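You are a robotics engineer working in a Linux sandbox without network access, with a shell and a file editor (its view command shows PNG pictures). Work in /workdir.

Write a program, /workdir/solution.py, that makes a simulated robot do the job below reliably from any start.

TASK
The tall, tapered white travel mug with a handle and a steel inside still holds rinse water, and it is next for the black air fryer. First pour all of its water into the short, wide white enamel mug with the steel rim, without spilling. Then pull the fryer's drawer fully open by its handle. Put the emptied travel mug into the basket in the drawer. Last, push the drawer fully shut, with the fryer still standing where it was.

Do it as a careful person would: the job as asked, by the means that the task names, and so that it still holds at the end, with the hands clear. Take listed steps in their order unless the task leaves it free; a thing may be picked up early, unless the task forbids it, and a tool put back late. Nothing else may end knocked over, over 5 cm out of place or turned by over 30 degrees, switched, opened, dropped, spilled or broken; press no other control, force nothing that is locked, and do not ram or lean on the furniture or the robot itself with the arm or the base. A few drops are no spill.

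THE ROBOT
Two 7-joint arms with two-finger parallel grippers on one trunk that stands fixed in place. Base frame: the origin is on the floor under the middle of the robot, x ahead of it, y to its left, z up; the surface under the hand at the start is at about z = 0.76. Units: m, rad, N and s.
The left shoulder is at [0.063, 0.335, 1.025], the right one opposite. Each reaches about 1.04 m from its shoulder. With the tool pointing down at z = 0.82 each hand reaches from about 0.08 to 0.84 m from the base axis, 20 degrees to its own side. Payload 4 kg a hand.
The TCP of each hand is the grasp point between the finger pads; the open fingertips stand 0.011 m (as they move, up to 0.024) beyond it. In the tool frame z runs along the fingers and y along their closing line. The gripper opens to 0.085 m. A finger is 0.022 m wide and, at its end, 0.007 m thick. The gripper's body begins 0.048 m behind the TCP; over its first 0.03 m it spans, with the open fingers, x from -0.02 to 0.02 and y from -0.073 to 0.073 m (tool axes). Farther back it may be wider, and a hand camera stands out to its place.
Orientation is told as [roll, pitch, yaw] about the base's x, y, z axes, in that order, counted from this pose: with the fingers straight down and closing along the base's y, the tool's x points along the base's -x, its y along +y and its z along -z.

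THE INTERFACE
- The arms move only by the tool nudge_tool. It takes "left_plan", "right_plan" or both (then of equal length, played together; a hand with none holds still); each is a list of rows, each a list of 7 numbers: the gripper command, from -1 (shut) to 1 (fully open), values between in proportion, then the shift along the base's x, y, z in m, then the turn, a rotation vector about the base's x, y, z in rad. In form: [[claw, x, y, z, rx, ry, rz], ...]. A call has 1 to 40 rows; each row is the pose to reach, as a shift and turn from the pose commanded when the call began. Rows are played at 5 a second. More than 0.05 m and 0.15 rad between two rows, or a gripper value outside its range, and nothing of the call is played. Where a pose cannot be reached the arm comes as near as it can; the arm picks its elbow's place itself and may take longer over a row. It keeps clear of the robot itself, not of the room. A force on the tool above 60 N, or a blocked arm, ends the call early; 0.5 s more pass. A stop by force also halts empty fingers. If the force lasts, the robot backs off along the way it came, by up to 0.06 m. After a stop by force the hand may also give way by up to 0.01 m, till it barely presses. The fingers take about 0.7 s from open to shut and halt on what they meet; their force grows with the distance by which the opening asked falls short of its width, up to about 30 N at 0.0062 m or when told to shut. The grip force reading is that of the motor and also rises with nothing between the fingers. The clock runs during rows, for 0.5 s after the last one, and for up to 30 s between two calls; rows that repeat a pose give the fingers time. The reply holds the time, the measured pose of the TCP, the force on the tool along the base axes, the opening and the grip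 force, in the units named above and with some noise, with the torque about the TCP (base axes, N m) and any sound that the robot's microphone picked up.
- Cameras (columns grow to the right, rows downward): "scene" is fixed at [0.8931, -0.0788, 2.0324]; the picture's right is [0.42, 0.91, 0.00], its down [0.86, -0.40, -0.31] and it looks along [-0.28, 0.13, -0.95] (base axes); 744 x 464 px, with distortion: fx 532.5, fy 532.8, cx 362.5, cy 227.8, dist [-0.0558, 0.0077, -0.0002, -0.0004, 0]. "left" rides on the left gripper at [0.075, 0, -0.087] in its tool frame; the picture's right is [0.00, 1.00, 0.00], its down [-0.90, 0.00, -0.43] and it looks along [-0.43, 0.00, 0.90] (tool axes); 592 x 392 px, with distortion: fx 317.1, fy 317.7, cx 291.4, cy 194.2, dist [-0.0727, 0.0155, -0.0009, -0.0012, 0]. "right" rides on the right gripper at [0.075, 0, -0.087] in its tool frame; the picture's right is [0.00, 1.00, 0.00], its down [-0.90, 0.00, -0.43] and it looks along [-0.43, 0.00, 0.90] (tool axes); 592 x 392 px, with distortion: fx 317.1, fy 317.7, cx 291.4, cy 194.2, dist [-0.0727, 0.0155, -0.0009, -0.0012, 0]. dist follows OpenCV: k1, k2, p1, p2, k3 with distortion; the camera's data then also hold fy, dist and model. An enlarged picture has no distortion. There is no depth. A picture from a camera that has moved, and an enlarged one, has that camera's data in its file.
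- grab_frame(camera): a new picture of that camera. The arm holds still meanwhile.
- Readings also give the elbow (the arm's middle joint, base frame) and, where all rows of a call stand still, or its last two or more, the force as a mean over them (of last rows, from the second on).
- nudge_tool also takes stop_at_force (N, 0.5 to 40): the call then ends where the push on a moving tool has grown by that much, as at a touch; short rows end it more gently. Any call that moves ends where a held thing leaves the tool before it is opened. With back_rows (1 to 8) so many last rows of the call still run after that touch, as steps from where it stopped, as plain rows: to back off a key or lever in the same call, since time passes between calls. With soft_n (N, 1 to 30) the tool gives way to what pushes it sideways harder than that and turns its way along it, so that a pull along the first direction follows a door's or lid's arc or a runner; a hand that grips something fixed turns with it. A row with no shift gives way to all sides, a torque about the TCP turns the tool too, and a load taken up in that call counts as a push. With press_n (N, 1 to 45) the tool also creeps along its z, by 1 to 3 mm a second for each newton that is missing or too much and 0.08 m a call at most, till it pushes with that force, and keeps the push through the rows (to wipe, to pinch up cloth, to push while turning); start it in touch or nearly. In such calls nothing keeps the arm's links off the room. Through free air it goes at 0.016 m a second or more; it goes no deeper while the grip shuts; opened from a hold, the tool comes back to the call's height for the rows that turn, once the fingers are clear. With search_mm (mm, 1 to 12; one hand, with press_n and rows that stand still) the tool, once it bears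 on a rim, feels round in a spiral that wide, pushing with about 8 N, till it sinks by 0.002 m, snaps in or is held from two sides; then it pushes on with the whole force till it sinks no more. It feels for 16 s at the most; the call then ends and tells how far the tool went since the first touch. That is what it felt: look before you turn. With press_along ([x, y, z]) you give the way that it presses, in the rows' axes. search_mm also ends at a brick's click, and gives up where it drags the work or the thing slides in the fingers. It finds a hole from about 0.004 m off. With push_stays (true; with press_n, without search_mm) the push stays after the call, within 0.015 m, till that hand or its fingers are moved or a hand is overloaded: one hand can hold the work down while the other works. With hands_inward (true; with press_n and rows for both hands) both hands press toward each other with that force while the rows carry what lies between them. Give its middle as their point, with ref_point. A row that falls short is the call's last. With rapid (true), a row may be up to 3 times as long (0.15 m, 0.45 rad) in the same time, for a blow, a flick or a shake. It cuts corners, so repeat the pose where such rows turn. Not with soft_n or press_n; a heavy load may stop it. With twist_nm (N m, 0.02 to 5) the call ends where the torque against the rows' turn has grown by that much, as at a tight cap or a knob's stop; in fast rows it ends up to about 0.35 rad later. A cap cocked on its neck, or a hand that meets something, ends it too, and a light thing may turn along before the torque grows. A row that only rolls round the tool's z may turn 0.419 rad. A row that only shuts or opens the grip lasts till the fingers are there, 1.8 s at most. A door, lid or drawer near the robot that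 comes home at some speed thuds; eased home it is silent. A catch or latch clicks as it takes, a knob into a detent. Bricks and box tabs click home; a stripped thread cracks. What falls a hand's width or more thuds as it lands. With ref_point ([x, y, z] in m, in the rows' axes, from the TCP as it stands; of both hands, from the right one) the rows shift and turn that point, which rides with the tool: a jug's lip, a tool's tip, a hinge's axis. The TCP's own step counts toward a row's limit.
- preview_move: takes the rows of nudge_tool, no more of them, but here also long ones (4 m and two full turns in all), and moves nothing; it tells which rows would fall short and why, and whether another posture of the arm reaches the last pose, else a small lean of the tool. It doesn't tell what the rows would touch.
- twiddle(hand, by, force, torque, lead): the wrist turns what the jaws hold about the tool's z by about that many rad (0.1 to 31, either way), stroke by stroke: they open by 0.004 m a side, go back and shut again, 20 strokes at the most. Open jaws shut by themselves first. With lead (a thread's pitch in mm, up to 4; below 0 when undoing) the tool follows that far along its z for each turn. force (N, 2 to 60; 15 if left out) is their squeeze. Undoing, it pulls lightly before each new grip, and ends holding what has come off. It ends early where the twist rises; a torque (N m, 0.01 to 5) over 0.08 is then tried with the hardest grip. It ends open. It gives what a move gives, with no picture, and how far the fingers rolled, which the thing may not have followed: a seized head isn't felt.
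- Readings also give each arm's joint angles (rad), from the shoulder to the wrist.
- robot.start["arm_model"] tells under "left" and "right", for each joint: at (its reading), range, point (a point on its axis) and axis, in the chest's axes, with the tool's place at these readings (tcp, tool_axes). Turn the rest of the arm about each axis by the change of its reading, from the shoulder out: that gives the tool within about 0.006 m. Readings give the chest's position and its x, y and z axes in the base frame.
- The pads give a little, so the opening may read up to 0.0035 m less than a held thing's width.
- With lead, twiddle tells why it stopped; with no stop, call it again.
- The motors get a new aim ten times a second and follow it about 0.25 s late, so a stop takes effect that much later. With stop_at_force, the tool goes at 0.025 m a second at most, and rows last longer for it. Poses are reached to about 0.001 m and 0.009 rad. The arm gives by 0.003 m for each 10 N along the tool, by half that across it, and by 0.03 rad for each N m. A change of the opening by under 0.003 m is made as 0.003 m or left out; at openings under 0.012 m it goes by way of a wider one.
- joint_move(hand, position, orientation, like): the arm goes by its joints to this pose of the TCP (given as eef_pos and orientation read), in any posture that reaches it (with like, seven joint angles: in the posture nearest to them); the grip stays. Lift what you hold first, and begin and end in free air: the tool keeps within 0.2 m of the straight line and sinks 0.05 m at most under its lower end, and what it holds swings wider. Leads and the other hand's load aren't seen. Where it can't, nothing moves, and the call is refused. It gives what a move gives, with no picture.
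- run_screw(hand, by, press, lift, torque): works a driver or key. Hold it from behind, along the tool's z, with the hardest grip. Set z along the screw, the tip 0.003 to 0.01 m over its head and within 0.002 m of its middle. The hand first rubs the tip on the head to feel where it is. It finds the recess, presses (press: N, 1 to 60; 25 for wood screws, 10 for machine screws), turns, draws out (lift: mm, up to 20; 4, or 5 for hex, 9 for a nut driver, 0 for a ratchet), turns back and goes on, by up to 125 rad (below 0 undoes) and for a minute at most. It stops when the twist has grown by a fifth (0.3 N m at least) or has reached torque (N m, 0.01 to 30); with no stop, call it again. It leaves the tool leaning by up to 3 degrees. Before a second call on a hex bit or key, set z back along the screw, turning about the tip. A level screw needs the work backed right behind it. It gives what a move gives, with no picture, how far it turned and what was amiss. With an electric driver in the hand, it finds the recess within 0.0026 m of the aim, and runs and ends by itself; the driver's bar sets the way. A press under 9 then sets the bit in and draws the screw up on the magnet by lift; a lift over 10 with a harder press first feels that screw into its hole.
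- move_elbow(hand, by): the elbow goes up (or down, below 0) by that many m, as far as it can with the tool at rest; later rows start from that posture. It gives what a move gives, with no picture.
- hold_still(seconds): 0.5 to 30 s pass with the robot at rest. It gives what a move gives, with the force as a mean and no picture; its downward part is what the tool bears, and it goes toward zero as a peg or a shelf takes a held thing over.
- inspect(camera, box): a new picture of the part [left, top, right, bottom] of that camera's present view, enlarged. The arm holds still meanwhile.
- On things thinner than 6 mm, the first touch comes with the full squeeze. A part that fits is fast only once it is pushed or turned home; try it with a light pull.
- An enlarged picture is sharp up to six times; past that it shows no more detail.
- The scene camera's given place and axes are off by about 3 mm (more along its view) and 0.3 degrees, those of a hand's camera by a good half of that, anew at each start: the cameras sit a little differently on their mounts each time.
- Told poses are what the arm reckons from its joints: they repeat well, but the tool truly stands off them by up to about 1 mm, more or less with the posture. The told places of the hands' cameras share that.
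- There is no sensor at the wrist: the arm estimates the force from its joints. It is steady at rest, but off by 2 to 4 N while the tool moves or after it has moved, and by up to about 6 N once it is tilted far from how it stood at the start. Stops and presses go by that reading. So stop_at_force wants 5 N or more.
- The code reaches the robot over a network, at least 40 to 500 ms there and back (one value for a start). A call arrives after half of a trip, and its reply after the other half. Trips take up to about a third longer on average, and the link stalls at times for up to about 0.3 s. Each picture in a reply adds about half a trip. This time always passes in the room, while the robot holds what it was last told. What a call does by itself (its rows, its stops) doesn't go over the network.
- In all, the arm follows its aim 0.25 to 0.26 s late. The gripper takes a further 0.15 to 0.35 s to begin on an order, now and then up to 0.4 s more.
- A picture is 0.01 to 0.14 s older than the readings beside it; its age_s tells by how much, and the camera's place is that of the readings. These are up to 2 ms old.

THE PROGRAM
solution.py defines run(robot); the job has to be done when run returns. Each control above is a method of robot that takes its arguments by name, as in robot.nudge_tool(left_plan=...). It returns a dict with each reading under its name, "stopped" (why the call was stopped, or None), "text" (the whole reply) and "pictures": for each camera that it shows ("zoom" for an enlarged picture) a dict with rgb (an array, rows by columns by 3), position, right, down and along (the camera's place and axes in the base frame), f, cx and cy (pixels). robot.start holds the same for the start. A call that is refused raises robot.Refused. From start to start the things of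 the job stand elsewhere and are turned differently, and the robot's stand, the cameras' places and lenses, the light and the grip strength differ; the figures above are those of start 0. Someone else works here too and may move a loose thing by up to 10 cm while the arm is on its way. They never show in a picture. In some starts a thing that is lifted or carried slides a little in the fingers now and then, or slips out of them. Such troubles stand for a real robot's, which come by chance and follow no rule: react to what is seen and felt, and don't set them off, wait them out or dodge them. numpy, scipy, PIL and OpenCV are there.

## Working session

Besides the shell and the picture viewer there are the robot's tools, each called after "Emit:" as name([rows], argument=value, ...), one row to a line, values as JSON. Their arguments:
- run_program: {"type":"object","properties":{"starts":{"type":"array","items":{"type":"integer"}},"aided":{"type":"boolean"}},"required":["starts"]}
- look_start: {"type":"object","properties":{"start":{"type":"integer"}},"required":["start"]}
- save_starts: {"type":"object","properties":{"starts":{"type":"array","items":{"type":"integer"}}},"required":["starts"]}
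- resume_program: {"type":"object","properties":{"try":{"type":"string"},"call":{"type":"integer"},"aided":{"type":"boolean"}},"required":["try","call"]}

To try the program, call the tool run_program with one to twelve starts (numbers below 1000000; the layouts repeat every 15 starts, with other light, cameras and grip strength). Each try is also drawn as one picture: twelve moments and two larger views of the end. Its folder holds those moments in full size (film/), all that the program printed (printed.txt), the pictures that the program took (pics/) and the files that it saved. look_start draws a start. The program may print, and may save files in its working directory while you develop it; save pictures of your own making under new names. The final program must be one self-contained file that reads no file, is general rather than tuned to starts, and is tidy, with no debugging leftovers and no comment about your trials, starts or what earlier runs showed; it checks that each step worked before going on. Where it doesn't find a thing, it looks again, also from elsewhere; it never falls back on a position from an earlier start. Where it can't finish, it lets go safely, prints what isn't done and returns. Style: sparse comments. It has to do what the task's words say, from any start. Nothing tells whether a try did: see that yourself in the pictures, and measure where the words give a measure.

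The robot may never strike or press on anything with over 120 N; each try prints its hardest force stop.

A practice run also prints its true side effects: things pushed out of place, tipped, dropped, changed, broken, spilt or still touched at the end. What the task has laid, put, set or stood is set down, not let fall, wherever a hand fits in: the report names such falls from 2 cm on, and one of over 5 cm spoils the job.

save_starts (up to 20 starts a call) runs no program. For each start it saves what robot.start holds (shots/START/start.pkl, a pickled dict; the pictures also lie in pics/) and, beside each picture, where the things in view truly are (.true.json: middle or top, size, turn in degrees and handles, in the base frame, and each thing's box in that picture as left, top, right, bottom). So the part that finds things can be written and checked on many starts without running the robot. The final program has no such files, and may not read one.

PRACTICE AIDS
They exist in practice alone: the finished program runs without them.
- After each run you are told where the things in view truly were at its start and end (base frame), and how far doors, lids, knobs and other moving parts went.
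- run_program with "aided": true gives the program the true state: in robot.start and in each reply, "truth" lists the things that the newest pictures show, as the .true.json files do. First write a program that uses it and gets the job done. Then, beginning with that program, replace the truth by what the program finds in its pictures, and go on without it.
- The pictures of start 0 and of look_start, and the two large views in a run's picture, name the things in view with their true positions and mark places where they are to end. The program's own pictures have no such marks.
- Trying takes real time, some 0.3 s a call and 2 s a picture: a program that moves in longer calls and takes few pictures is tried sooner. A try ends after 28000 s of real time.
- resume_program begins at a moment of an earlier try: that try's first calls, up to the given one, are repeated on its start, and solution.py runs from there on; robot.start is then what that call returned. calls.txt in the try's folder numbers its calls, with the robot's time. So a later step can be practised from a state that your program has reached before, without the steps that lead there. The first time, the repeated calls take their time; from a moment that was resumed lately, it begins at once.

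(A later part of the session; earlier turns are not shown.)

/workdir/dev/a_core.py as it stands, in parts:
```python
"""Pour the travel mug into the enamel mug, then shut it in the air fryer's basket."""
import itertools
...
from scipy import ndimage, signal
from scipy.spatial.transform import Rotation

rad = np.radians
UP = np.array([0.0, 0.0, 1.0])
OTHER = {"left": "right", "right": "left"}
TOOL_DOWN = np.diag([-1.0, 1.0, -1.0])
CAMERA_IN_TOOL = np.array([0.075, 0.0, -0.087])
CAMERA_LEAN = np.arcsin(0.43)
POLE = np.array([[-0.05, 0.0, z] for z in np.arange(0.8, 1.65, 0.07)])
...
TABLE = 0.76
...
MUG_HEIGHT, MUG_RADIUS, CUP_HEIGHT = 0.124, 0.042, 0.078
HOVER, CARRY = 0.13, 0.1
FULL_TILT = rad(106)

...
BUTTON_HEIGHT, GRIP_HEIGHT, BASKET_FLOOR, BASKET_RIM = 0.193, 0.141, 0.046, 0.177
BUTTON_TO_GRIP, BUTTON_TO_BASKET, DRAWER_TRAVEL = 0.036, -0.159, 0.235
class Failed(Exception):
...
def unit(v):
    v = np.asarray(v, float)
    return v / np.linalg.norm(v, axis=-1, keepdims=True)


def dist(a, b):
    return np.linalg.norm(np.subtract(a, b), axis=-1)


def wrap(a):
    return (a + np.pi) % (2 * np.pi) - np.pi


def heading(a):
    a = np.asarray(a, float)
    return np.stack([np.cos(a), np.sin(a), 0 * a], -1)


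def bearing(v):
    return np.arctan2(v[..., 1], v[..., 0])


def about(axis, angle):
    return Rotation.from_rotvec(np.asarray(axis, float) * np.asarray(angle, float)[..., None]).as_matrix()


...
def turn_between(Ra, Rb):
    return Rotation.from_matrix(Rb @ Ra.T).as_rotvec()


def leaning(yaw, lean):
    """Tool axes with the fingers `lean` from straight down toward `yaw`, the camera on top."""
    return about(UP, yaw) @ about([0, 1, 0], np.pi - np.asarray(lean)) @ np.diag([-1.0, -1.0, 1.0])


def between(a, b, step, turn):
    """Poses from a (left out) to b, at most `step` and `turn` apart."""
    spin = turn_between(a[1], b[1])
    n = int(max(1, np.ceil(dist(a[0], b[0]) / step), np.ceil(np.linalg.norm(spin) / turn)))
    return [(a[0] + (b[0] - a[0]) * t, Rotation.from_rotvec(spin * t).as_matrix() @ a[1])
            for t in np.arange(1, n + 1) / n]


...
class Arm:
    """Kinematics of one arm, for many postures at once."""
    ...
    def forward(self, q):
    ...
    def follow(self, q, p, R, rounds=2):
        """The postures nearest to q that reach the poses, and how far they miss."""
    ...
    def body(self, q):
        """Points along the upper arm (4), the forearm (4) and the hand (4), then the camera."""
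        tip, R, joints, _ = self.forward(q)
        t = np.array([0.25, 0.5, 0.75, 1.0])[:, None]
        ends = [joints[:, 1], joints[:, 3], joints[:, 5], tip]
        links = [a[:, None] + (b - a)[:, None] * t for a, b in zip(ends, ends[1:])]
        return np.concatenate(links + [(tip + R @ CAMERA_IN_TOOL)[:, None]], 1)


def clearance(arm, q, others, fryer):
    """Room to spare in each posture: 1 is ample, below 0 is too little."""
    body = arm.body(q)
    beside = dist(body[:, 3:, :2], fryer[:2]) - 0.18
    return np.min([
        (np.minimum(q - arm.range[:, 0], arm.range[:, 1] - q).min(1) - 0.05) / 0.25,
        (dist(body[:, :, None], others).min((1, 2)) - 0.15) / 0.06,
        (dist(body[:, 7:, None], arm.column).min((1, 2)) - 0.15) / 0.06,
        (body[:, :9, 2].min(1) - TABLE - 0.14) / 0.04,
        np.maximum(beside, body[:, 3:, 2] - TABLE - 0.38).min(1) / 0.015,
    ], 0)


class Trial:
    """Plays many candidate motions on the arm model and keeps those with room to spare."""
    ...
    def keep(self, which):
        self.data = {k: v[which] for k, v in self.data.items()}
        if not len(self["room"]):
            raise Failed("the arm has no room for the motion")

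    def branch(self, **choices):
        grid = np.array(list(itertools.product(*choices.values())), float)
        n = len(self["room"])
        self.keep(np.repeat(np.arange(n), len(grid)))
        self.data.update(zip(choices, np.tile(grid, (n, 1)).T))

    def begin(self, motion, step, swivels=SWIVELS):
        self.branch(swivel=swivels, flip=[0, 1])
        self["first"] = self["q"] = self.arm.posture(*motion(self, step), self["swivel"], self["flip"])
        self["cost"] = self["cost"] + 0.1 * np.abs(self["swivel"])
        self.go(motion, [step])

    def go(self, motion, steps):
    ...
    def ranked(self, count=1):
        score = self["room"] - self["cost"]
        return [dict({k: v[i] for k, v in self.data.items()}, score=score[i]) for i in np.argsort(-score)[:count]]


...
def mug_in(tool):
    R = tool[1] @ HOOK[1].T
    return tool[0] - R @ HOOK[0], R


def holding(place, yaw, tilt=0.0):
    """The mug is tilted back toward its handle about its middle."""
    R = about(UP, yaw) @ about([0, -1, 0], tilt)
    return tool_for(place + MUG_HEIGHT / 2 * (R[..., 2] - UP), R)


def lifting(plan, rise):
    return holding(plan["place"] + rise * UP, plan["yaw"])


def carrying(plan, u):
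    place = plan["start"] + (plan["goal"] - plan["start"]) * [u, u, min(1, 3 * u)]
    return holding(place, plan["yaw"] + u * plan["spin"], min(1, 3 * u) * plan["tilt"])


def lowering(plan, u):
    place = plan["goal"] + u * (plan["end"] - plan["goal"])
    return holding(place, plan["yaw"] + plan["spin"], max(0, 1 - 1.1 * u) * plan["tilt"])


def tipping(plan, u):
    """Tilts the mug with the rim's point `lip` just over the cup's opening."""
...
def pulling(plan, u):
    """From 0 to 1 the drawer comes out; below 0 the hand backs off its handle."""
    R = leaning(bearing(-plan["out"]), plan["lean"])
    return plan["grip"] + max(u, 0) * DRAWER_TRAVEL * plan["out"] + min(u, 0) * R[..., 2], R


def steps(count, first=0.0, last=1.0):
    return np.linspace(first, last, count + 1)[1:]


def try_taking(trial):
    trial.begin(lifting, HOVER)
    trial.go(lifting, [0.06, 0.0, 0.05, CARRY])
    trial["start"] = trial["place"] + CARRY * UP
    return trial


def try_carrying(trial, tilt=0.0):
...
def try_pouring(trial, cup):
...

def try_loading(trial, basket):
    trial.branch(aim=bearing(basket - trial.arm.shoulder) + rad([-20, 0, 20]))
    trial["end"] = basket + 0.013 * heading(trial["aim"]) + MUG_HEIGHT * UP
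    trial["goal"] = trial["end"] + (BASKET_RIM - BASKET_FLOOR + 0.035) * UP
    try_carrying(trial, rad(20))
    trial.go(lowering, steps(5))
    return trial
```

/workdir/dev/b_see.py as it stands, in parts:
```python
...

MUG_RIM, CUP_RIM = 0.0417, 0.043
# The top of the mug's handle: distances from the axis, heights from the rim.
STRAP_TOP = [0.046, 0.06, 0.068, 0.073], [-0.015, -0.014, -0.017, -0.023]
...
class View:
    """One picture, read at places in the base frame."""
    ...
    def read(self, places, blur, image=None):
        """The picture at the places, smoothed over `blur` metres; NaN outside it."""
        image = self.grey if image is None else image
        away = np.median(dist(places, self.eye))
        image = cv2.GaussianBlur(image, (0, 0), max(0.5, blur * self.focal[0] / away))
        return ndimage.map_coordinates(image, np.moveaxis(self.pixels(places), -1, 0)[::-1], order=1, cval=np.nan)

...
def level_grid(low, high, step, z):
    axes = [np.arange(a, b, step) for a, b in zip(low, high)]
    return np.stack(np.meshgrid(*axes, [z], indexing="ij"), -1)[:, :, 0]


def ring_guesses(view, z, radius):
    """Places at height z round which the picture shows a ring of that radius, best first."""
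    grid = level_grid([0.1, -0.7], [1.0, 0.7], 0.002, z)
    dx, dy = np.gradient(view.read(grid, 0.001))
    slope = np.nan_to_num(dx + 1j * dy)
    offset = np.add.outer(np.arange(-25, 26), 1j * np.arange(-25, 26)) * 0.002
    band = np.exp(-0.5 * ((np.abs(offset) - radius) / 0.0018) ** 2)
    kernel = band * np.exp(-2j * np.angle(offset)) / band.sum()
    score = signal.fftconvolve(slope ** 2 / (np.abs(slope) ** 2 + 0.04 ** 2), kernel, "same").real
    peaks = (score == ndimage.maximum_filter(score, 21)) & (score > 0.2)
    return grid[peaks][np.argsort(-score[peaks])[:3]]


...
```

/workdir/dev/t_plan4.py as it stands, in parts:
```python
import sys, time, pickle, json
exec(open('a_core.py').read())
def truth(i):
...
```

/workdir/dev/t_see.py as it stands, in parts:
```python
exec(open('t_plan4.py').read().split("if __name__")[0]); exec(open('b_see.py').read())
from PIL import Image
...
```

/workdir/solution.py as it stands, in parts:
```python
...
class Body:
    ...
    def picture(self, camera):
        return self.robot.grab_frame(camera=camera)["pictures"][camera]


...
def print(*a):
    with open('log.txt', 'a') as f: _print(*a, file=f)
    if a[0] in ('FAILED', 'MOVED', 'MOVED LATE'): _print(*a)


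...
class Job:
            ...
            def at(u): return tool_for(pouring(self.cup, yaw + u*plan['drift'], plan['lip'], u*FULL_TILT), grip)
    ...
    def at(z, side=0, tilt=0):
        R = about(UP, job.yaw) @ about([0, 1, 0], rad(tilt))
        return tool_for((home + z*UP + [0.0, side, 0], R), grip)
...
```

```bash
cd /workdir/dev; python3 - <<'E'
s=open('a_core.py').read()
s=s.replace("from scipy.spatial.transform","from scipy.spatial import cKDTree\nfrom scipy.spatial.transform")
s=s.replace("HOVER, CARRY = 0.13, 0.1\n","HOVER, NEAR, CARRY = 0.13, 0.07, 0.1\n")
s=s.replace("""        (dist(body[:, :, None], others).min((1, 2)) - 0.15) / 0.06,""","""        (gap(body, others).min(1) - 0.15) / 0.06,""")
s=s.replace("""        (dist(body[:, 7:, None], arm.column).min((1, 2)) - 0.15) / 0.06,""","""        (gap(body[:, 7:], arm.column).min(1) - 0.15) / 0.06,""")
s=s.replace("""def wrap(a):""","""def gap(places, others):
    return cKDTree(others).query(places)[0]


def wrap(a):""")
s=s.replace("""        return np.concatenate(links + [(tip + R @ CAMERA_IN_TOOL)[:, None]], 1)
""","""        return np.concatenate(links + [(tip + R @ CAMERA_IN_TOOL)[:, None]], 1)

    def sweep(self, q, poses):
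        \"\"\"The points of the arm at each of the poses, going there from posture q.\"\"\"
        postures = [q]
        for pose in poses:
            postures.append(self.follow(postures[-1][None], *pose, 4)[0][0])
        return self.body(np.array(postures[1:]))

    def stowed(self):
        outward = [0.2, 0.5 * np.sign(self.shoulder[1]), 0.84]
        return np.vstack([self.column, self.shoulder + np.outer([0.1, 0.2, 0.3, 0.4], outward)])
""")
s=s.replace("""    place = plan["start"] + (plan["goal"] - plan["start"]) * [u, u, min(1, 3 * u)]
""","""    along = u * u * (3 - 2 * u)
    place = plan["start"] + (plan["goal"] - plan["start"]) * [along, along, min(1, 4 * u)]
""")
s=s.replace("""def steps(count""","""def watching(plan, _):
    sight = leaning(plan["around"], plan["slant"])
    R = sight @ about(UP, plan["roll"]) @ about([0, 1, 0], CAMERA_LEAN)
    return plan["target"] - sight[..., 2] * plan["away"][..., None] - R @ CAMERA_IN_TOOL, R


def steps(count""")
s=s.replace("""def try_loading(""","""def try_standing(trial, spots, cup):
    trial.branch(spot=range(len(spots)), aim=rad(np.arange(0, 360, 30)))
    trial["end"] = np.array(spots)[trial["spot"].astype(int)]
    trial["goal"] = trial["end"] + CARRY * UP
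    handle = trial["end"] - 0.06 * heading(trial["aim"])
    trial.keep(np.minimum(dist(trial["end"][:, :2], cup[:2]), dist(handle[:, :2], cup[:2])) > 0.115)
    try_carrying(trial)
    trial.go(lowering, [0.5, 1.0, 0.5, 1 - HOVER / CARRY])
    return trial


def try_loading(""")
s+='''

def try_pulling(trial):
    trial.branch(lean=rad([50, 55, 60]))
    trial["cost"] = trial["cost"] + np.abs(trial["lean"] - rad(55))
    trial.begin(pulling, -0.12)
    trial.go(pulling, [-0.06, 0.0, 0.25, 0.5, 0.75, 1.0])
    return trial


def try_watching(trial, blockers):
    trial.branch(around=rad(np.arange(0, 360, 20)), slant=rad([20, 35, 50]), away=[0.38, 0.5, 0.64],
                 roll=rad([0, 60, -60, 180]))
    trial.keep(watching(trial, 0)[0][:, 2] > TABLE + 0.26)
    trial.begin(watching, 0, rad([-30, 0, 30]))
    back = -leaning(trial["around"], trial["slant"])[..., 2] * trial["away"][:, None]
    free = gap(trial["target"][:, None] + back[:, None] * steps(8)[1:, None], blockers).min(1)
    trial["room"] = np.minimum(trial["room"], 0.6)
    trial["cost"] = trial["cost"] + 0.6 * trial["away"] + 0.15 * trial["slant"] + 10 * np.maximum(0, 0.13 - free)
    return trial
'''
open('a_core.py','w').write(s)

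s=open('b_see.py').read()
s=s.replace("peaks = (score == ndimage.maximum_filter(score, 21)) & (score > 0.2)","peaks = (score == ndimage.maximum_filter(score, 21)) & (score > 0.2) & (dist(grid[..., :2], 0) < REACH)")
s=s.replace("grid = level_grid([0.1, -0.7], [1.0, 0.7], 0.002, z)","grid = level_grid([0.05, -REACH], [REACH + 0.05, REACH], 0.002, z)")
s=s.replace("MUG_RIM, CUP_RIM = 0.0417, 0.043\n","REACH = 0.85\nMUG_RIM, CUP_RIM = 0.0417, 0.043\n")
open('b_see.py','w').write(s)
E
cat > c_body.py <<'E'


# ---------------------------------------------------------------- the robot

class Body:
    """The robot's controls in absolute poses."""

    def __init__(self, robot):
        self.robot, self.now = robot, robot.start
        chest = np.array(robot.start["chest position"])
        self.arms = {hand: Arm(model, chest) for hand, model in robot.start["arm_model"].items()}
        self.claw = dict.fromkeys(OTHER, 1.0)

    def pose(self, hand):
        turn = Rotation.from_euler("xyz", self.now[hand + "_orientation"]).as_matrix()
        return np.array(self.now[hand + "_eef_pos"]), turn @ TOOL_DOWN

    def joints(self, hand):
        return np.array(self.now[hand + "_joint angles"])

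    def opening(self, hand):
        return self.now[hand + "_gripper_width"]

    def points(self, hand):
        arm = self.arms[hand]
        return np.vstack([arm.column, arm.body(self.joints(hand)[None])[0]])

    def view(self, camera):
        return View(self.robot.grab_frame(camera=camera)["pictures"][camera])

    def zoom(self, camera, box):
        try:
            return View(self.robot.inspect(camera=camera, box=box)["pictures"]["zoom"])
        except self.robot.Refused:
            return None

    def rows(self, hand, poses):
        p0, R0 = self.pose(hand)
        rows = [[self.claw[hand], *map(float, p - p0), *map(float, turn_between(R0, R))] for p, R in poses]
        return {hand + "_plan": rows}

    def play(self, hand, poses, **options):
        """Moves through the poses; False where the move was stopped or fell short."""
        dense = []
        for pose in poses:
            dense += between(dense[-1] if dense else self.pose(hand), pose, 0.045, 0.13)
        while dense:
            spins = np.cumsum([0.0] + [np.linalg.norm(turn_between(a[1], b[1])) for a, b in zip(dense, dense[1:])])
            count = min(40, int(np.searchsorted(spins, 2.4)))
            part, dense = dense[:count], dense[count:]
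            self.now = self.robot.nudge_tool(**self.rows(hand, part), **options)
            if self.now["stopped"] or "out of reach" in self.now["text"]:
                return False
        return True

    def line(self, hand, pose, step=0.025, **options):
        return self.play(hand, between(self.pose(hand), pose, step, 0.08), **options)

    def shift(self, hand, by, step=0.025, **options):
        p, R = self.pose(hand)
        return self.line(hand, (p + by, R), step, **options)

    def grip(self, hand, opening, **options):
        self.claw[hand] = 2 * opening / 0.085 - 1
        self.now = self.robot.nudge_tool(**self.rows(hand, [self.pose(hand)]), **options)

    def wait(self, seconds):
        self.now = self.robot.hold_still(seconds=seconds)

    def jump(self, hand, q):
        p, R = (x[0] for x in self.arms[hand].forward(q[None])[:2])
        angles = Rotation.from_matrix(R @ TOOL_DOWN).as_euler("xyz")
        try:
            self.now = self.robot.joint_move(hand=hand, position=p.tolist(), orientation=angles.tolist(),
                                             like=q.tolist())
        except self.robot.Refused:
            return False
        return not self.now["stopped"]

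    def route(self, hand, goal, others, fryer, seed):
        """Postures on a free way to the goal by one waypoint, or None."""
        arm, start, random = self.arms[hand], self.joints(hand), np.random.default_rng(seed)
        spread = np.linspace(0.3 * (seed > 0), 1.2, 300)[:, None]
        vias = np.clip((start + goal) / 2 + spread * random.normal(size=(300, 7)), *arm.range.T)[:, None]
        t = np.linspace(0, 1, 13)[:, None]
        ways = np.concatenate([start + t * (vias - start), vias + t[1:] * (goal - vias)], 1)
        q = ways.reshape(-1, 7)
        over = (arm.body(q)[:, 8:, 2].min(1) - TABLE - 0.2) / 0.05
        room = np.minimum(clearance(arm, q, np.vstack([POLE, others]), fryer), over).reshape(300, -1)
        wanted = np.minimum(0.4, np.linspace(room[0, 0], room[0, -1], 25)) - 0.1
        length = np.linalg.norm(np.diff(ways, axis=1) * [1, 1, 0.7, 1, 0.5, 0.5, 0.3], axis=2).sum(1)
        length[(room < wanted).any(1)] = np.inf
        return ways[length.argmin()] if np.isfinite(length.min()) else None

    def travel(self, hand, goal, others, fryer):
        """Takes the empty hand to a posture; False where no way is found."""
        for seed in range(4):
            if np.abs(goal - self.joints(hand)).max() < 0.05:
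                return True
            way = self.route(hand, goal, others, fryer, seed)
            if way is not None:
                stops = way[3::3] if np.abs(np.diff(way, axis=0)).max() > 0.1 else way[12::12]
                if all(self.jump(hand, q) for q in stops):
                    return True
        return False
E
cat > d_job.py <<'E'


# ---------------------------------------------------------------- the job

LOOKOUTS = np.array([[0.4, 0.0, 0.0], [0.4, -0.35, 0.0], [0.4, 0.35, 0.0], [0.7, -0.2, 0.0], [0.7, 0.2, 0.0]])
TRIES = 6


class Job:
    def __init__(self, robot):
        self.body = Body(robot)
        self.mug = self.yaw = self.cup = self.button = self.out = None
        self.fryer = np.full(3, np.inf)
        self.holder = None
        self.drawer_hold = None
        self.spots = []

    # ---- looking

    def rims(self, camera, z, size, near):
        """Rims of that size at height z that the camera shows, each with an enlarged picture."""
        view = self.body.view(camera)
        guesses = list(ring_guesses(view, z, size))
        if near is not None:
            guesses = sorted((g for g in guesses if dist(g, near) < 0.25), key=lambda g: dist(g, near)) + [near]
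        for guess in guesses:
            box = view.box(guess, 0.09)
            zoom = box and self.body.zoom(camera, box)
            rim = zoom and fit_rim(zoom, guess, size)
            if rim and rim["share"] > 0.4 and abs(rim["beyond"]) < 0.007 + 0.035 * (view.eye[2] - z):
                yield rim, zoom

    def see_mug(self, camera):
        z = TABLE + MUG_HEIGHT if self.mug is None else self.mug[2]
        yaws = rad(np.arange(-180, 180))
        for rim, zoom in self.rims(camera, z, MUG_RIM, self.mug):
            scores = handle_scores(zoom, rim["place"], yaws)
            yaw = yaws[ndimage.gaussian_filter1d(scores, 1.5, mode="wrap").argmax()]
            rival = scores[np.abs(wrap(yaws - yaw)) > 0.4].max()
            if rim["rim"] > 0.15 and scores.max() > max(0.4, 1.3 * rival):
                self.mug, self.yaw = rim["place"], yaw
                return True
        return False

    def see_cup(self, camera):
        for rim, _ in self.rims(camera, TABLE + CUP_HEIGHT, CUP_RIM, self.cup):
            if rim["rim"] < 0.15:
                self.cup = rim["place"]
                return True
        return False

    def see_fryer(self, camera):
        view = self.body.view(camera)
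        button = find_button(view)
        if button is None:
            return False
        out, clearness = fryer_axis(view, button)
        if clearness < 0.3:
            return False
        self.button, self.out, self.fryer = button, out, button + BUTTON_TO_BASKET * out
        return True

    def find(self, name, see, z, size=None, near=None, cameras=()):
        """Looks from where the free hands are, then from over each place that may hold the thing."""
        hands = [h for h in OTHER if h != self.holder and not (h == "right" and self.drawer_hold)]
        if any(see(camera) for camera in [*cameras, *hands]):
            return
        hints = [] if near is None else [near]
        if size:
            hints += list(ring_guesses(self.body.view("scene"), z, size))
        for hint in hints + list(LOOKOUTS + z * UP):
            for hand in sorted(hands, key=lambda h: dist(self.body.arms[h].shoulder, hint)):
                if self.watch(hand, hint) and see(hand):
                    return
        raise Failed(f"{name} was not found")

    def find_mug(self):
        self.find("the travel mug", self.see_mug, TABLE + MUG_HEIGHT, MUG_RIM, self.mug)

    def find_cup(self):
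        self.find("the enamel mug", self.see_cup, TABLE + CUP_HEIGHT, CUP_RIM, self.cup)

    def mug_sits(self, hand):
        """Whether the hand's camera shows the mug's rim where the hook has it."""
        place, R = mug_in(self.body.pose(hand))
        rim = fit_rim(self.body.view(hand), place, MUG_RIM, R)
        return bool(rim) and rim["share"] > 0.3 and dist(rim["place"], place) < 0.008 and abs(rim["beyond"]) < 0.008

    def holds_water(self, hand):
        place, R = mug_in(self.body.pose(hand))
        return water_tint(self.body.view(hand), place, R) > 9

    # ---- moving

    def trial(self, hand, others=None, **known):
        others = self.body.arms[OTHER[hand]].stowed() if others is None else others
        return Trial(self.body.arms[hand], others, self.fryer, **known)

    def trial_in_hand(self, others=None):
        place, R = mug_in(self.body.pose(self.holder))
        q = self.body.joints(self.holder)
        return self.trial(self.holder, others, start=place, yaw=bearing(R[:, 0]), q=q, first=q)

    def occupied(self, hand):
        points = self.body.points(hand)
        if hand == self.holder:
            points = np.vstack([points, mug_in(self.body.pose(hand))[0] - 0.06 * UP])
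        return points

    def travel(self, hand, q):
        return self.body.travel(hand, q, self.occupied(OTHER[hand]), self.fryer)

    def watch(self, hand, target, sweep=None, blockers=None):
        """Aims the hand's camera at the target from outside the other arm's sweep."""
        others = self.occupied(OTHER[hand])
        blockers = others if blockers is None else blockers.reshape(-1, 3)
        others = others if sweep is None else np.vstack([others, *sweep])
        try:
            trial = try_watching(self.trial(hand, others, target=target), blockers)
        except Failed:
            return False
        trial["cost"] = trial["cost"] + 0.04 * np.abs(trial["q"] - self.body.joints(hand)).sum(1)
        return any(self.travel(hand, plan["q"]) for plan in trial.ranked(8))

    def make_way(self, hand, q, poses, target, seen=slice(-1, None)):
        """Takes the other arm out of this hand's way, to watch the target during the poses `seen`."""
        sweep = self.body.arms[hand].sweep(q, poses)
        if not self.watch(OTHER[hand], target, sweep, sweep[seen]):
            raise Failed("the other arm found no place out of the way")

    def take(self, hand, plan):
        """Hooks the mug by its handle and lifts it; False, with the mug found anew, where that fails."""
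        body = self.body
        body.grip(hand, 0.04)
        if not self.travel(hand, plan["first"]):
            raise Failed("no way to the travel mug")
        if self.come_down(hand, plan) and self.hook(hand):
            self.holder = hand
            self.spots.append(self.mug)
            lifted = body.shift(hand, 0.015 * UP, 0.004) and self.mug_sits(hand)
            if lifted and body.shift(hand, (CARRY - 0.015) * UP, 0.012) and self.still_held():
                return True
            self.land(hand, holding(self.mug, self.yaw))
        body.grip(hand, 0.04)
        body.shift(hand, (TABLE + MUG_HEIGHT + HOVER - mug_in(body.pose(hand))[0][2]) * UP)
        self.find_mug()
        return False

    def come_down(self, hand, plan):
        for rise in (NEAR, 0.0):
            if not self.see_mug(hand):
                return False
            if dist(self.mug, plan["place"]) > 0.02 or abs(wrap(self.yaw - plan["yaw"])) > 0.25:
                return False
            if not self.body.line(hand, holding(self.mug + rise * UP, self.yaw), 0.005, stop_at_force=8):
                return False
        return self.mug_sits(hand)

    def hook(self, hand):
        """Shuts the fingers in the loop; a wide reading means that the pads pinch the strap instead."""
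        body = self.body
        for _ in range(3):
            body.grip(hand, 0.0)
            if body.opening(hand) < 0.0152:
                return body.opening(hand) > 0.008
            body.grip(hand, 0.03)
            body.shift(hand, 0.0025 * heading(self.yaw))
        return False

    def still_held(self):
        return self.body.opening(self.holder) > 0.008 and self.mug_sits(self.holder)

    def carry(self, plan):
        count = max(8, dist(plan["start"], plan["goal"]) / 0.015, abs(plan["spin"]) / 0.08)
        return self.body.play(self.holder, [carrying(plan, u) for u in steps(int(count))]) and self.still_held()

    def land(self, hand, pose):
        """Lowers the mug till it stands, and lets go."""
        body = self.body
        if body.line(hand, (pose[0] + 0.008 * UP, pose[1]), 0.005, stop_at_force=8):
            body.shift(hand, -0.014 * UP, 0.002, stop_at_force=6)
        body.grip(hand, 0.04)
        self.holder = None

    def put_down(self, to_load=False):
        """Stands the mug where it has stood before; `to_load` turns it to suit the way into the basket."""
        hand = self.holder
        trial = try_standing(self.trial_in_hand(self.body.points("right") if self.drawer_hold else None),
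                             self.spots, self.cup)
        if to_load:
            trial["cost"] = trial["cost"] - self.loading_scores(trial["end"], trial["aim"])
        plan = trial.ranked()[0]
        if not self.drawer_hold:
            poses = [carrying(plan, u) for u in steps(9)] + [lowering(plan, 1.0)]
            self.make_way(hand, plan["first"], poses, plan["end"])
        self.carry(plan)
        self.mug, self.yaw = plan["end"], wrap(plan["aim"])
        self.body.line(hand, lowering(plan, 0.7), 0.015)
        self.land(hand, lowering(plan, 1.0))
        self.body.shift(hand, HOVER * UP, 0.015)
        self.find_mug()

    # ---- the steps

    def survey(self):
        self.find("the fryer", self.see_fryer, TABLE + BUTTON_HEIGHT, cameras=["scene"])
        self.find_mug()
        self.find_cup()
        self.spots.append(self.mug)

    def pour(self):
        for _ in range(TRIES):
            if self.holder or self.take_to_pour():
                if self.tip_out():
                    return self.put_down(to_load=True)
        raise Failed("the travel mug could not be emptied")

    def take_to_pour(self):
        plans = []
        for hand in OTHER:
            try:
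                trial = try_pouring(try_taking(self.trial(hand, place=self.mug, yaw=self.yaw)), self.cup)
                plans.append((hand, trial.ranked()[0]))
            except Failed:
                pass
        if not plans:
            raise Failed("neither arm can pour from where the travel mug stands")
        hand, plan = max(plans, key=lambda entry: entry[1]["score"])
        self.clear_for_pour(hand, plan, [lifting(plan, rise) for rise in (HOVER, 0.0, CARRY)])
        return self.take(hand, plan)

    def clear_for_pour(self, hand, plan, before=()):
        poses = [*before, *(carrying(plan, u) for u in steps(9)), *(tipping(plan, u) for u in steps(8))]
        self.make_way(hand, plan["first"], poses, self.cup, slice(-9, -5))

    def cup_stays(self, plan):
        return self.see_cup(OTHER[self.holder]) and dist(self.cup, plan["cup"]) < 0.012

    def tip_out(self):
        """Empties the held mug into the cup; False where it has to be planned anew."""
        body, hand = self.body, self.holder
        self.find_cup()
        try:
            plan = try_pouring(self.trial_in_hand(), self.cup).ranked()[0]
        except Failed:
            self.put_down()
            return False
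        self.clear_for_pour(hand, plan)
        if not self.carry(plan):
            self.put_down()
            return False
        reached = 0.0
        for until, rows in ((0.36, 12), (0.7, 22), (1.0, 20)):
            if reached < 0.5 and not self.cup_stays(plan):
                break
            if not body.play(hand, [tipping(plan, u) for u in steps(rows, reached, until)]):
                break
            reached = until
        else:
            body.wait(3.0)
        tilt = np.arccos(np.clip(mug_in(body.pose(hand))[1][2, 2], -1, 1)) / FULL_TILT
        if not body.play(hand, [tipping(plan, u) for u in steps(int(21 * tilt) + 1, tilt, 0.0)]):
            raise Failed("the travel mug could not be righted")
        if not self.still_held():
            self.put_down()
            return False
        return reached == 1.0 and not self.holds_water(hand)

    def plan_drawer(self):
        grip = self.button + BUTTON_TO_GRIP * self.out + (GRIP_HEIGHT - BUTTON_HEIGHT) * UP
        return try_pulling(self.trial("right", grip=grip, out=self.out)).ranked()[0]

    def basket(self):
        place = self.fryer + DRAWER_TRAVEL * self.out
        return np.append(place[:2], TABLE + BASKET_FLOOR)

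    def loading_scores(self, places, yaws):
        """How well the left arm can take the mug from each of these stands into the basket."""
        right = self.body.arms["right"]
        others = np.vstack([right.column, right.body(self.plan_drawer()["q"][None])[0]])
        stands, which = np.unique(np.column_stack([places, yaws]), axis=0, return_inverse=True)
        trial = self.trial("left", others)
        trial.branch(stand=range(len(stands)))
        trial["place"], trial["yaw"] = stands[trial["stand"].astype(int), :3], stands[trial["stand"].astype(int), 3]
        try_loading(try_taking(trial), self.basket())
        scores = np.full(len(stands), -5.0)
        np.maximum.at(scores, trial["stand"].astype(int), trial["room"] - trial["cost"])
        return scores[which.ravel()]

    def drawer_out(self):
        return (self.body.pose("right")[0] - self.drawer_hold[0]) @ self.out

    def open_drawer(self):
        body, plan = self.body, self.plan_drawer()
        self.make_way("right", plan["first"], [pulling(plan, u) for u in (-0.12, 0.0, 0.5, 1.0)], self.mug)
        body.grip("right", 0.07)
        if not self.travel("right", plan["first"]):
            raise Failed("no way to the drawer's handle")
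        button = find_button(body.view("right"))
        if button is None or dist(button, self.button) > 0.03:
            raise Failed("the drawer's handle was not seen from near")
        plan["grip"] = plan["grip"] + button - self.button
        self.button, self.fryer = button, button + BUTTON_TO_BASKET * self.out
        if not (body.line("right", pulling(plan, -0.06)) and body.line("right", pulling(plan, 0.0), 0.005, stop_at_force=8)):
            raise Failed("the hand did not reach the drawer's handle")
        body.grip("right", 0.0, soft_n=4)
        self.drawer_hold = body.pose("right")
        if not 0.028 < body.opening("right") < 0.042:
            raise Failed("the drawer's handle was not caught")
        body.shift("right", 0.02 * self.out, 0.0007)
        body.shift("right", (DRAWER_TRAVEL - 0.008 - self.drawer_out()) * self.out, 0.012, soft_n=5)
        self.out = unit((body.pose("right")[0] - self.drawer_hold[0]) * [1, 1, 0])
        self.fryer = self.button + BUTTON_TO_BASKET * self.out
        body.shift("right", 0.016 * self.out, 0.0006, stop_at_force=6)
        if abs(self.drawer_out() - DRAWER_TRAVEL) > 0.008:
            raise Failed("the drawer did not come to its stop")

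    def load(self):
        body = self.body
        for _ in range(TRIES):
            self.find_mug()
            trial = self.trial("left", body.points("right"), place=self.mug, yaw=self.yaw)
            if not self.take("left", try_taking(trial).ranked()[0] if False else try_loading(try_taking(trial), self.basket()).ranked()[0]):
                continue
            plan = try_loading(self.trial_in_hand(body.points("right")), self.basket()).ranked()[0]
            if self.carry(plan):
                break
            self.put_down(to_load=True)
        else:
            raise Failed("the travel mug could not be carried to the basket")
        if not body.play("left", [lowering(plan, u) for u in steps(30, 0.0, 0.92)], stop_at_force=8):
            raise Failed("the travel mug met something on its way into the basket")
        self.land("left", lowering(plan, 1.0))
        body.play("left", [lowering(plan, u) for u in steps(12, 1.0, 0.0)])
        self.mug = plan["end"]
        shutting = self.body.arms["right"].sweep(body.joints("right"), [body.pose("right"), self.drawer_hold])
        if not (self.watch("left", self.mug, shutting) and self.see_mug("left") and dist(self.mug, plan["end"]) < 0.03):
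            raise Failed("the travel mug was not seen standing in the basket")

    def shut_drawer(self):
        body = self.body
        body.shift("right", (0.008 - self.drawer_out()) * self.out, 0.012, soft_n=5)
        for left in (0.004, 0.001, -0.001, -0.002):
            body.shift("right", (left - self.drawer_out()) * self.out, 0.001)
        self.leave_drawer()
        button = find_button(body.view("right"))
        if button is None or dist(button, self.button) > 0.005:
            raise Failed("the drawer's button is not back in its place")

    def leave_drawer(self):
        self.body.grip("right", 0.07)
        self.body.shift("right", -0.12 * self.body.pose("right")[1][:, 2])
        self.drawer_hold = None

    def let_go(self):
        if self.holder:
            try:
                self.put_down()
            except Failed:
                pass
        if self.drawer_hold:
            self.leave_drawer()


def run(robot):
    job = Job(robot)
    tasks = [("finding the things", job.survey), ("pouring out the water", job.pour),
             ("opening the drawer", job.open_drawer), ("putting the mug in the basket", job.load),
             ("shutting the drawer", job.shut_drawer)]
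    for done, (_, task) in enumerate(tasks):
        try:
            task()
        except (Failed, robot.Refused) as reason:
            job.let_go()
            print(f"Stopped: {reason}. Not done: {', '.join(name for name, _ in tasks[done:])}.")
            return
    print("Done.")
E
cat >> b_see.py <<'E'


def water_tint(view, mug, R):
    """How much bluer than the steel wall the picture shows the bottom of the mug."""
    return 0.0
E
cat > z_dev.py <<'E'


import time as _time
def log(*a):
    with open('log.txt', 'a') as f: print(*a, file=f)
def _fmt(x):
    if isinstance(x, dict): return '{' + ' '.join(f'{k}={_fmt(v)}' for k, v in x.items()) + '}'
    if isinstance(x, (tuple, list)): return '(' + ' '.join(_fmt(v) for v in x) + ')'
    if isinstance(x, np.ndarray): return str(np.round(x, 4).tolist()) if x.size < 8 else '..'
    if isinstance(x, float): return '%.3f' % x
    return str(x)[:30]

class Spy:
    def __init__(s, robot): s.r = robot; s.start = robot.start; s.Refused = robot.Refused; s.n = 0
    def __getattr__(s, name):
        def f(**kw):
            s.n += 1
            try: x = getattr(s.r, name)(**kw)
            except s.Refused as e:
                log('  #', s.n, name, 'REFUSED', e); raise
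            if 'clock' in x:
                h = kw.get('hand') or ('left' if 'left_plan' in kw else 'right')
                extra = [l for l in x['text'].split('\n') if not l.startswith(('left_', 'right_', 'chest', 'clock', 'left joints', 'right joints'))]
                log('  #', s.n, x['clock'], name[:5], h, x[h+'_eef_pos'], 'F', x[h+'_ft_force'], 'w', x[h+'_gripper_width'], x['stopped'] or '', extra or '')
            elif name == 'preview_move': log('  #', s.n, x)
            else:
                t = {t['name']: t for t in x.get('truth') or []}; o = []
                for k, off, up in (('travel mug', .0175, .062), ('enamel mug', .0145, .039)):
                    if k in t: a = t[k]; o.append((k[0], np.array(a['centre']) - off*heading(rad(a['yaw'])) + up*UP, float(wrap(rad(a['yaw']) + np.pi)), a['tilt']))
                log('  #', s.n, name[:4], kw['camera'], _fmt(o) if o and name != 'inspect' else '')
            return x
        return f

def _trace(f, name, post=None):
    def g(*a, **k):
        t0 = _time.process_time()
        if post is None: log('>', name, *[x for x in a[1:] if isinstance(x, str)])
        try: r = f(*a, **k)
        except Failed as e: log('<', name, 'FAILED', e); raise
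        log('<', name, post(r, *a) if post else _fmt(r), '%.1fs' % (_time.process_time() - t0)); return r
    return g
fit_rim = _trace(fit_rim, 'fit', lambda r, *a: _fmt(r))
find_button = _trace(find_button, 'button', lambda r, *a: _fmt(r))
fryer_axis = _trace(fryer_axis, 'axis', lambda r, *a: '%.1f %.2f' % (np.degrees(bearing(r[0])), r[1]))
water_tint = _trace(water_tint, 'tint', lambda r, *a: _fmt(r))
handle_scores = _trace(handle_scores, 'handle', lambda r, v, m, y: '%.3f %.2f/%.2f' % (y[r.argmax()], r.max(), r[np.abs(wrap(y - y[r.argmax()])) > .4].max()))
Trial.ranked = _trace(Trial.ranked, 'plan', lambda r, *a: _fmt({k: (round(float(np.degrees(v))) if k in ('spin', 'lip', 'drift', 'aim', 'swivel', 'around', 'slant', 'roll') else float(v)) for k, v in r[0].items() if np.ndim(v) == 0}))
for _n in 'watch take come_down hook put_down survey pour tip_out open_drawer load shut_drawer let_go find'.split():
    setattr(Job, _n, _trace(getattr(Job, _n), _n))
Body.route = _trace(Body.route, 'route', lambda r, *a: 'none' if r is None else 'len %.2f direct %.2f' % (np.abs(np.diff(r, axis=0)).max(1).sum(), np.abs(r[0]-r[-1]).max()))
_run = run
def run(robot): _run(Spy(robot))
E
python3 - <<'E'
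s=open('d_job.py').read()
s=s.replace("try_taking(trial).ranked()[0] if False else ","")
open('d_job.py','w').write(s)
E
cat > build.sh <<'E'
#!/bin/bash
cd /workdir/dev; cat a_core.py b_see.py c_body.py d_job.py > ../solution.py
[ "$1" = final ] || cat z_dev.py >> ../solution.py
python3 -m py_compile ../solution.py && wc -l ../solution.py
E
chmod +x build.sh; ./build.sh
```

```text
1026 ../solution.py
```

Emit:
run_program(starts=[0], aided=true)

```text
start 0: the program ran to its end; ended at 231 s after 120 calls; force stops 0; side effects: none; picture: runs/016_start0/film.png
truly, at the start (base frame, m): travel mug middle [0.369, 0.175, 0.822], turned 158.0 degrees; enamel mug middle [0.341, -0.292, 0.799], turned -171.0 degrees; air fryer drawer middle [0.853, 0.206, 0.864], slid to 0.0 (shut 0.0, open 0.235)
truly, at the end (base frame, m): travel mug middle [0.787, 0.065, 0.87], turned 140.0 degrees; enamel mug middle [0.341, -0.292, 0.799], turned -171.0 degrees; air fryer drawer middle [0.759, -0.009, 0.864], slid to 0.2349 (shut 0.0, open 0.235); air fryer basket top [0.79, 0.062, 0.807], turned -114.0 degrees; button guard middle [0.726, -0.086, 0.956], slid to 0.0 (shut 0.0, open 0.022); basket release button middle [0.727, -0.084, 0.95], slid to -0.0 (shut 0.0, open 0.005); air fryer timer dial middle [0.847, 0.191, 1.045], turned to 0.0 degrees (shut 0.0, open 300.0); air fryer temperature dial middle [0.869, 0.239, 1.066], turned to 0.0 degrees (shut 0.0, open 240.0); basket catch middle [0.746, -0.039, 0.941], slid to -0.0 (shut 0.0, open 0.012); butcher paper sheet middle [0.64, -0.266, 0.76], its own corners [[0.622, -0.117, 0.76], [0.52, -0.357, 0.761], [0.658, -0.415, 0.761], [0.76, -0.176, 0.76]], 100% lying open; green silicone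 wrap hook bar middle [0.825, -0.166, 0.764], turned 95.0 degrees; green silicone wrap middle [0.816, -0.051, 0.762], its own corners [[0.88, -0.151, 0.766], [0.864, 0.058, 0.766], [0.752, 0.049, 0.766], [0.769, -0.16, 0.766]], 100% lying open; heat tape piece middle [0.889, -0.13, 0.76], turned -42.0 degrees; air fryer middle [0.886, 0.28, 0.912], turned -114.0 degrees; fryer basket middle [0.79, 0.062, 0.866], turned -114.0 degrees; tumbler lid middle [0.642, 0.038, 0.768], turned -70.0 degrees
truly, parts that move: air fryer drawer slides from 0 (shut) to 235 (open) mm: 0 at the start, 0 to 235 on the way, 234.9 at the end; button guard slides from 0 (shut) to 22 (open) mm: 0 at the start, 0 to 0 on the way, 0 at the end; basket release button slides from 0 (shut) to 5 (open) mm: -0 at the start, -0 to -0 on the way, -0 at the end; air fryer timer dial turns from 0 (shut) to 300 (open) degrees: 0 at the start, 0 to 0 on the way, 0 at the end; air fryer temperature dial turns from 0 (shut) to 240 (open) degrees: 0 at the start, 0 to 0 on the way, 0 at the end; tape drum turns from 0 (shut) to 360 (open) degrees: -0 at the start, -0 to -0 on the way, -0 at the end; green silicone wrap hasp turns from 0 (shut) to -80 (open) degrees: 128 at the start, 128 to 128 on the way, 128 at the end; teal silicone wrap hasp turns from 0 (shut) to -80 (open) degrees: 124 at the start, 124 to 124 on the way, 124 at the end
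Stopped: the travel mug was not seen standing in the basket. Not done: putting the mug in the basket, shutting the drawer.
```

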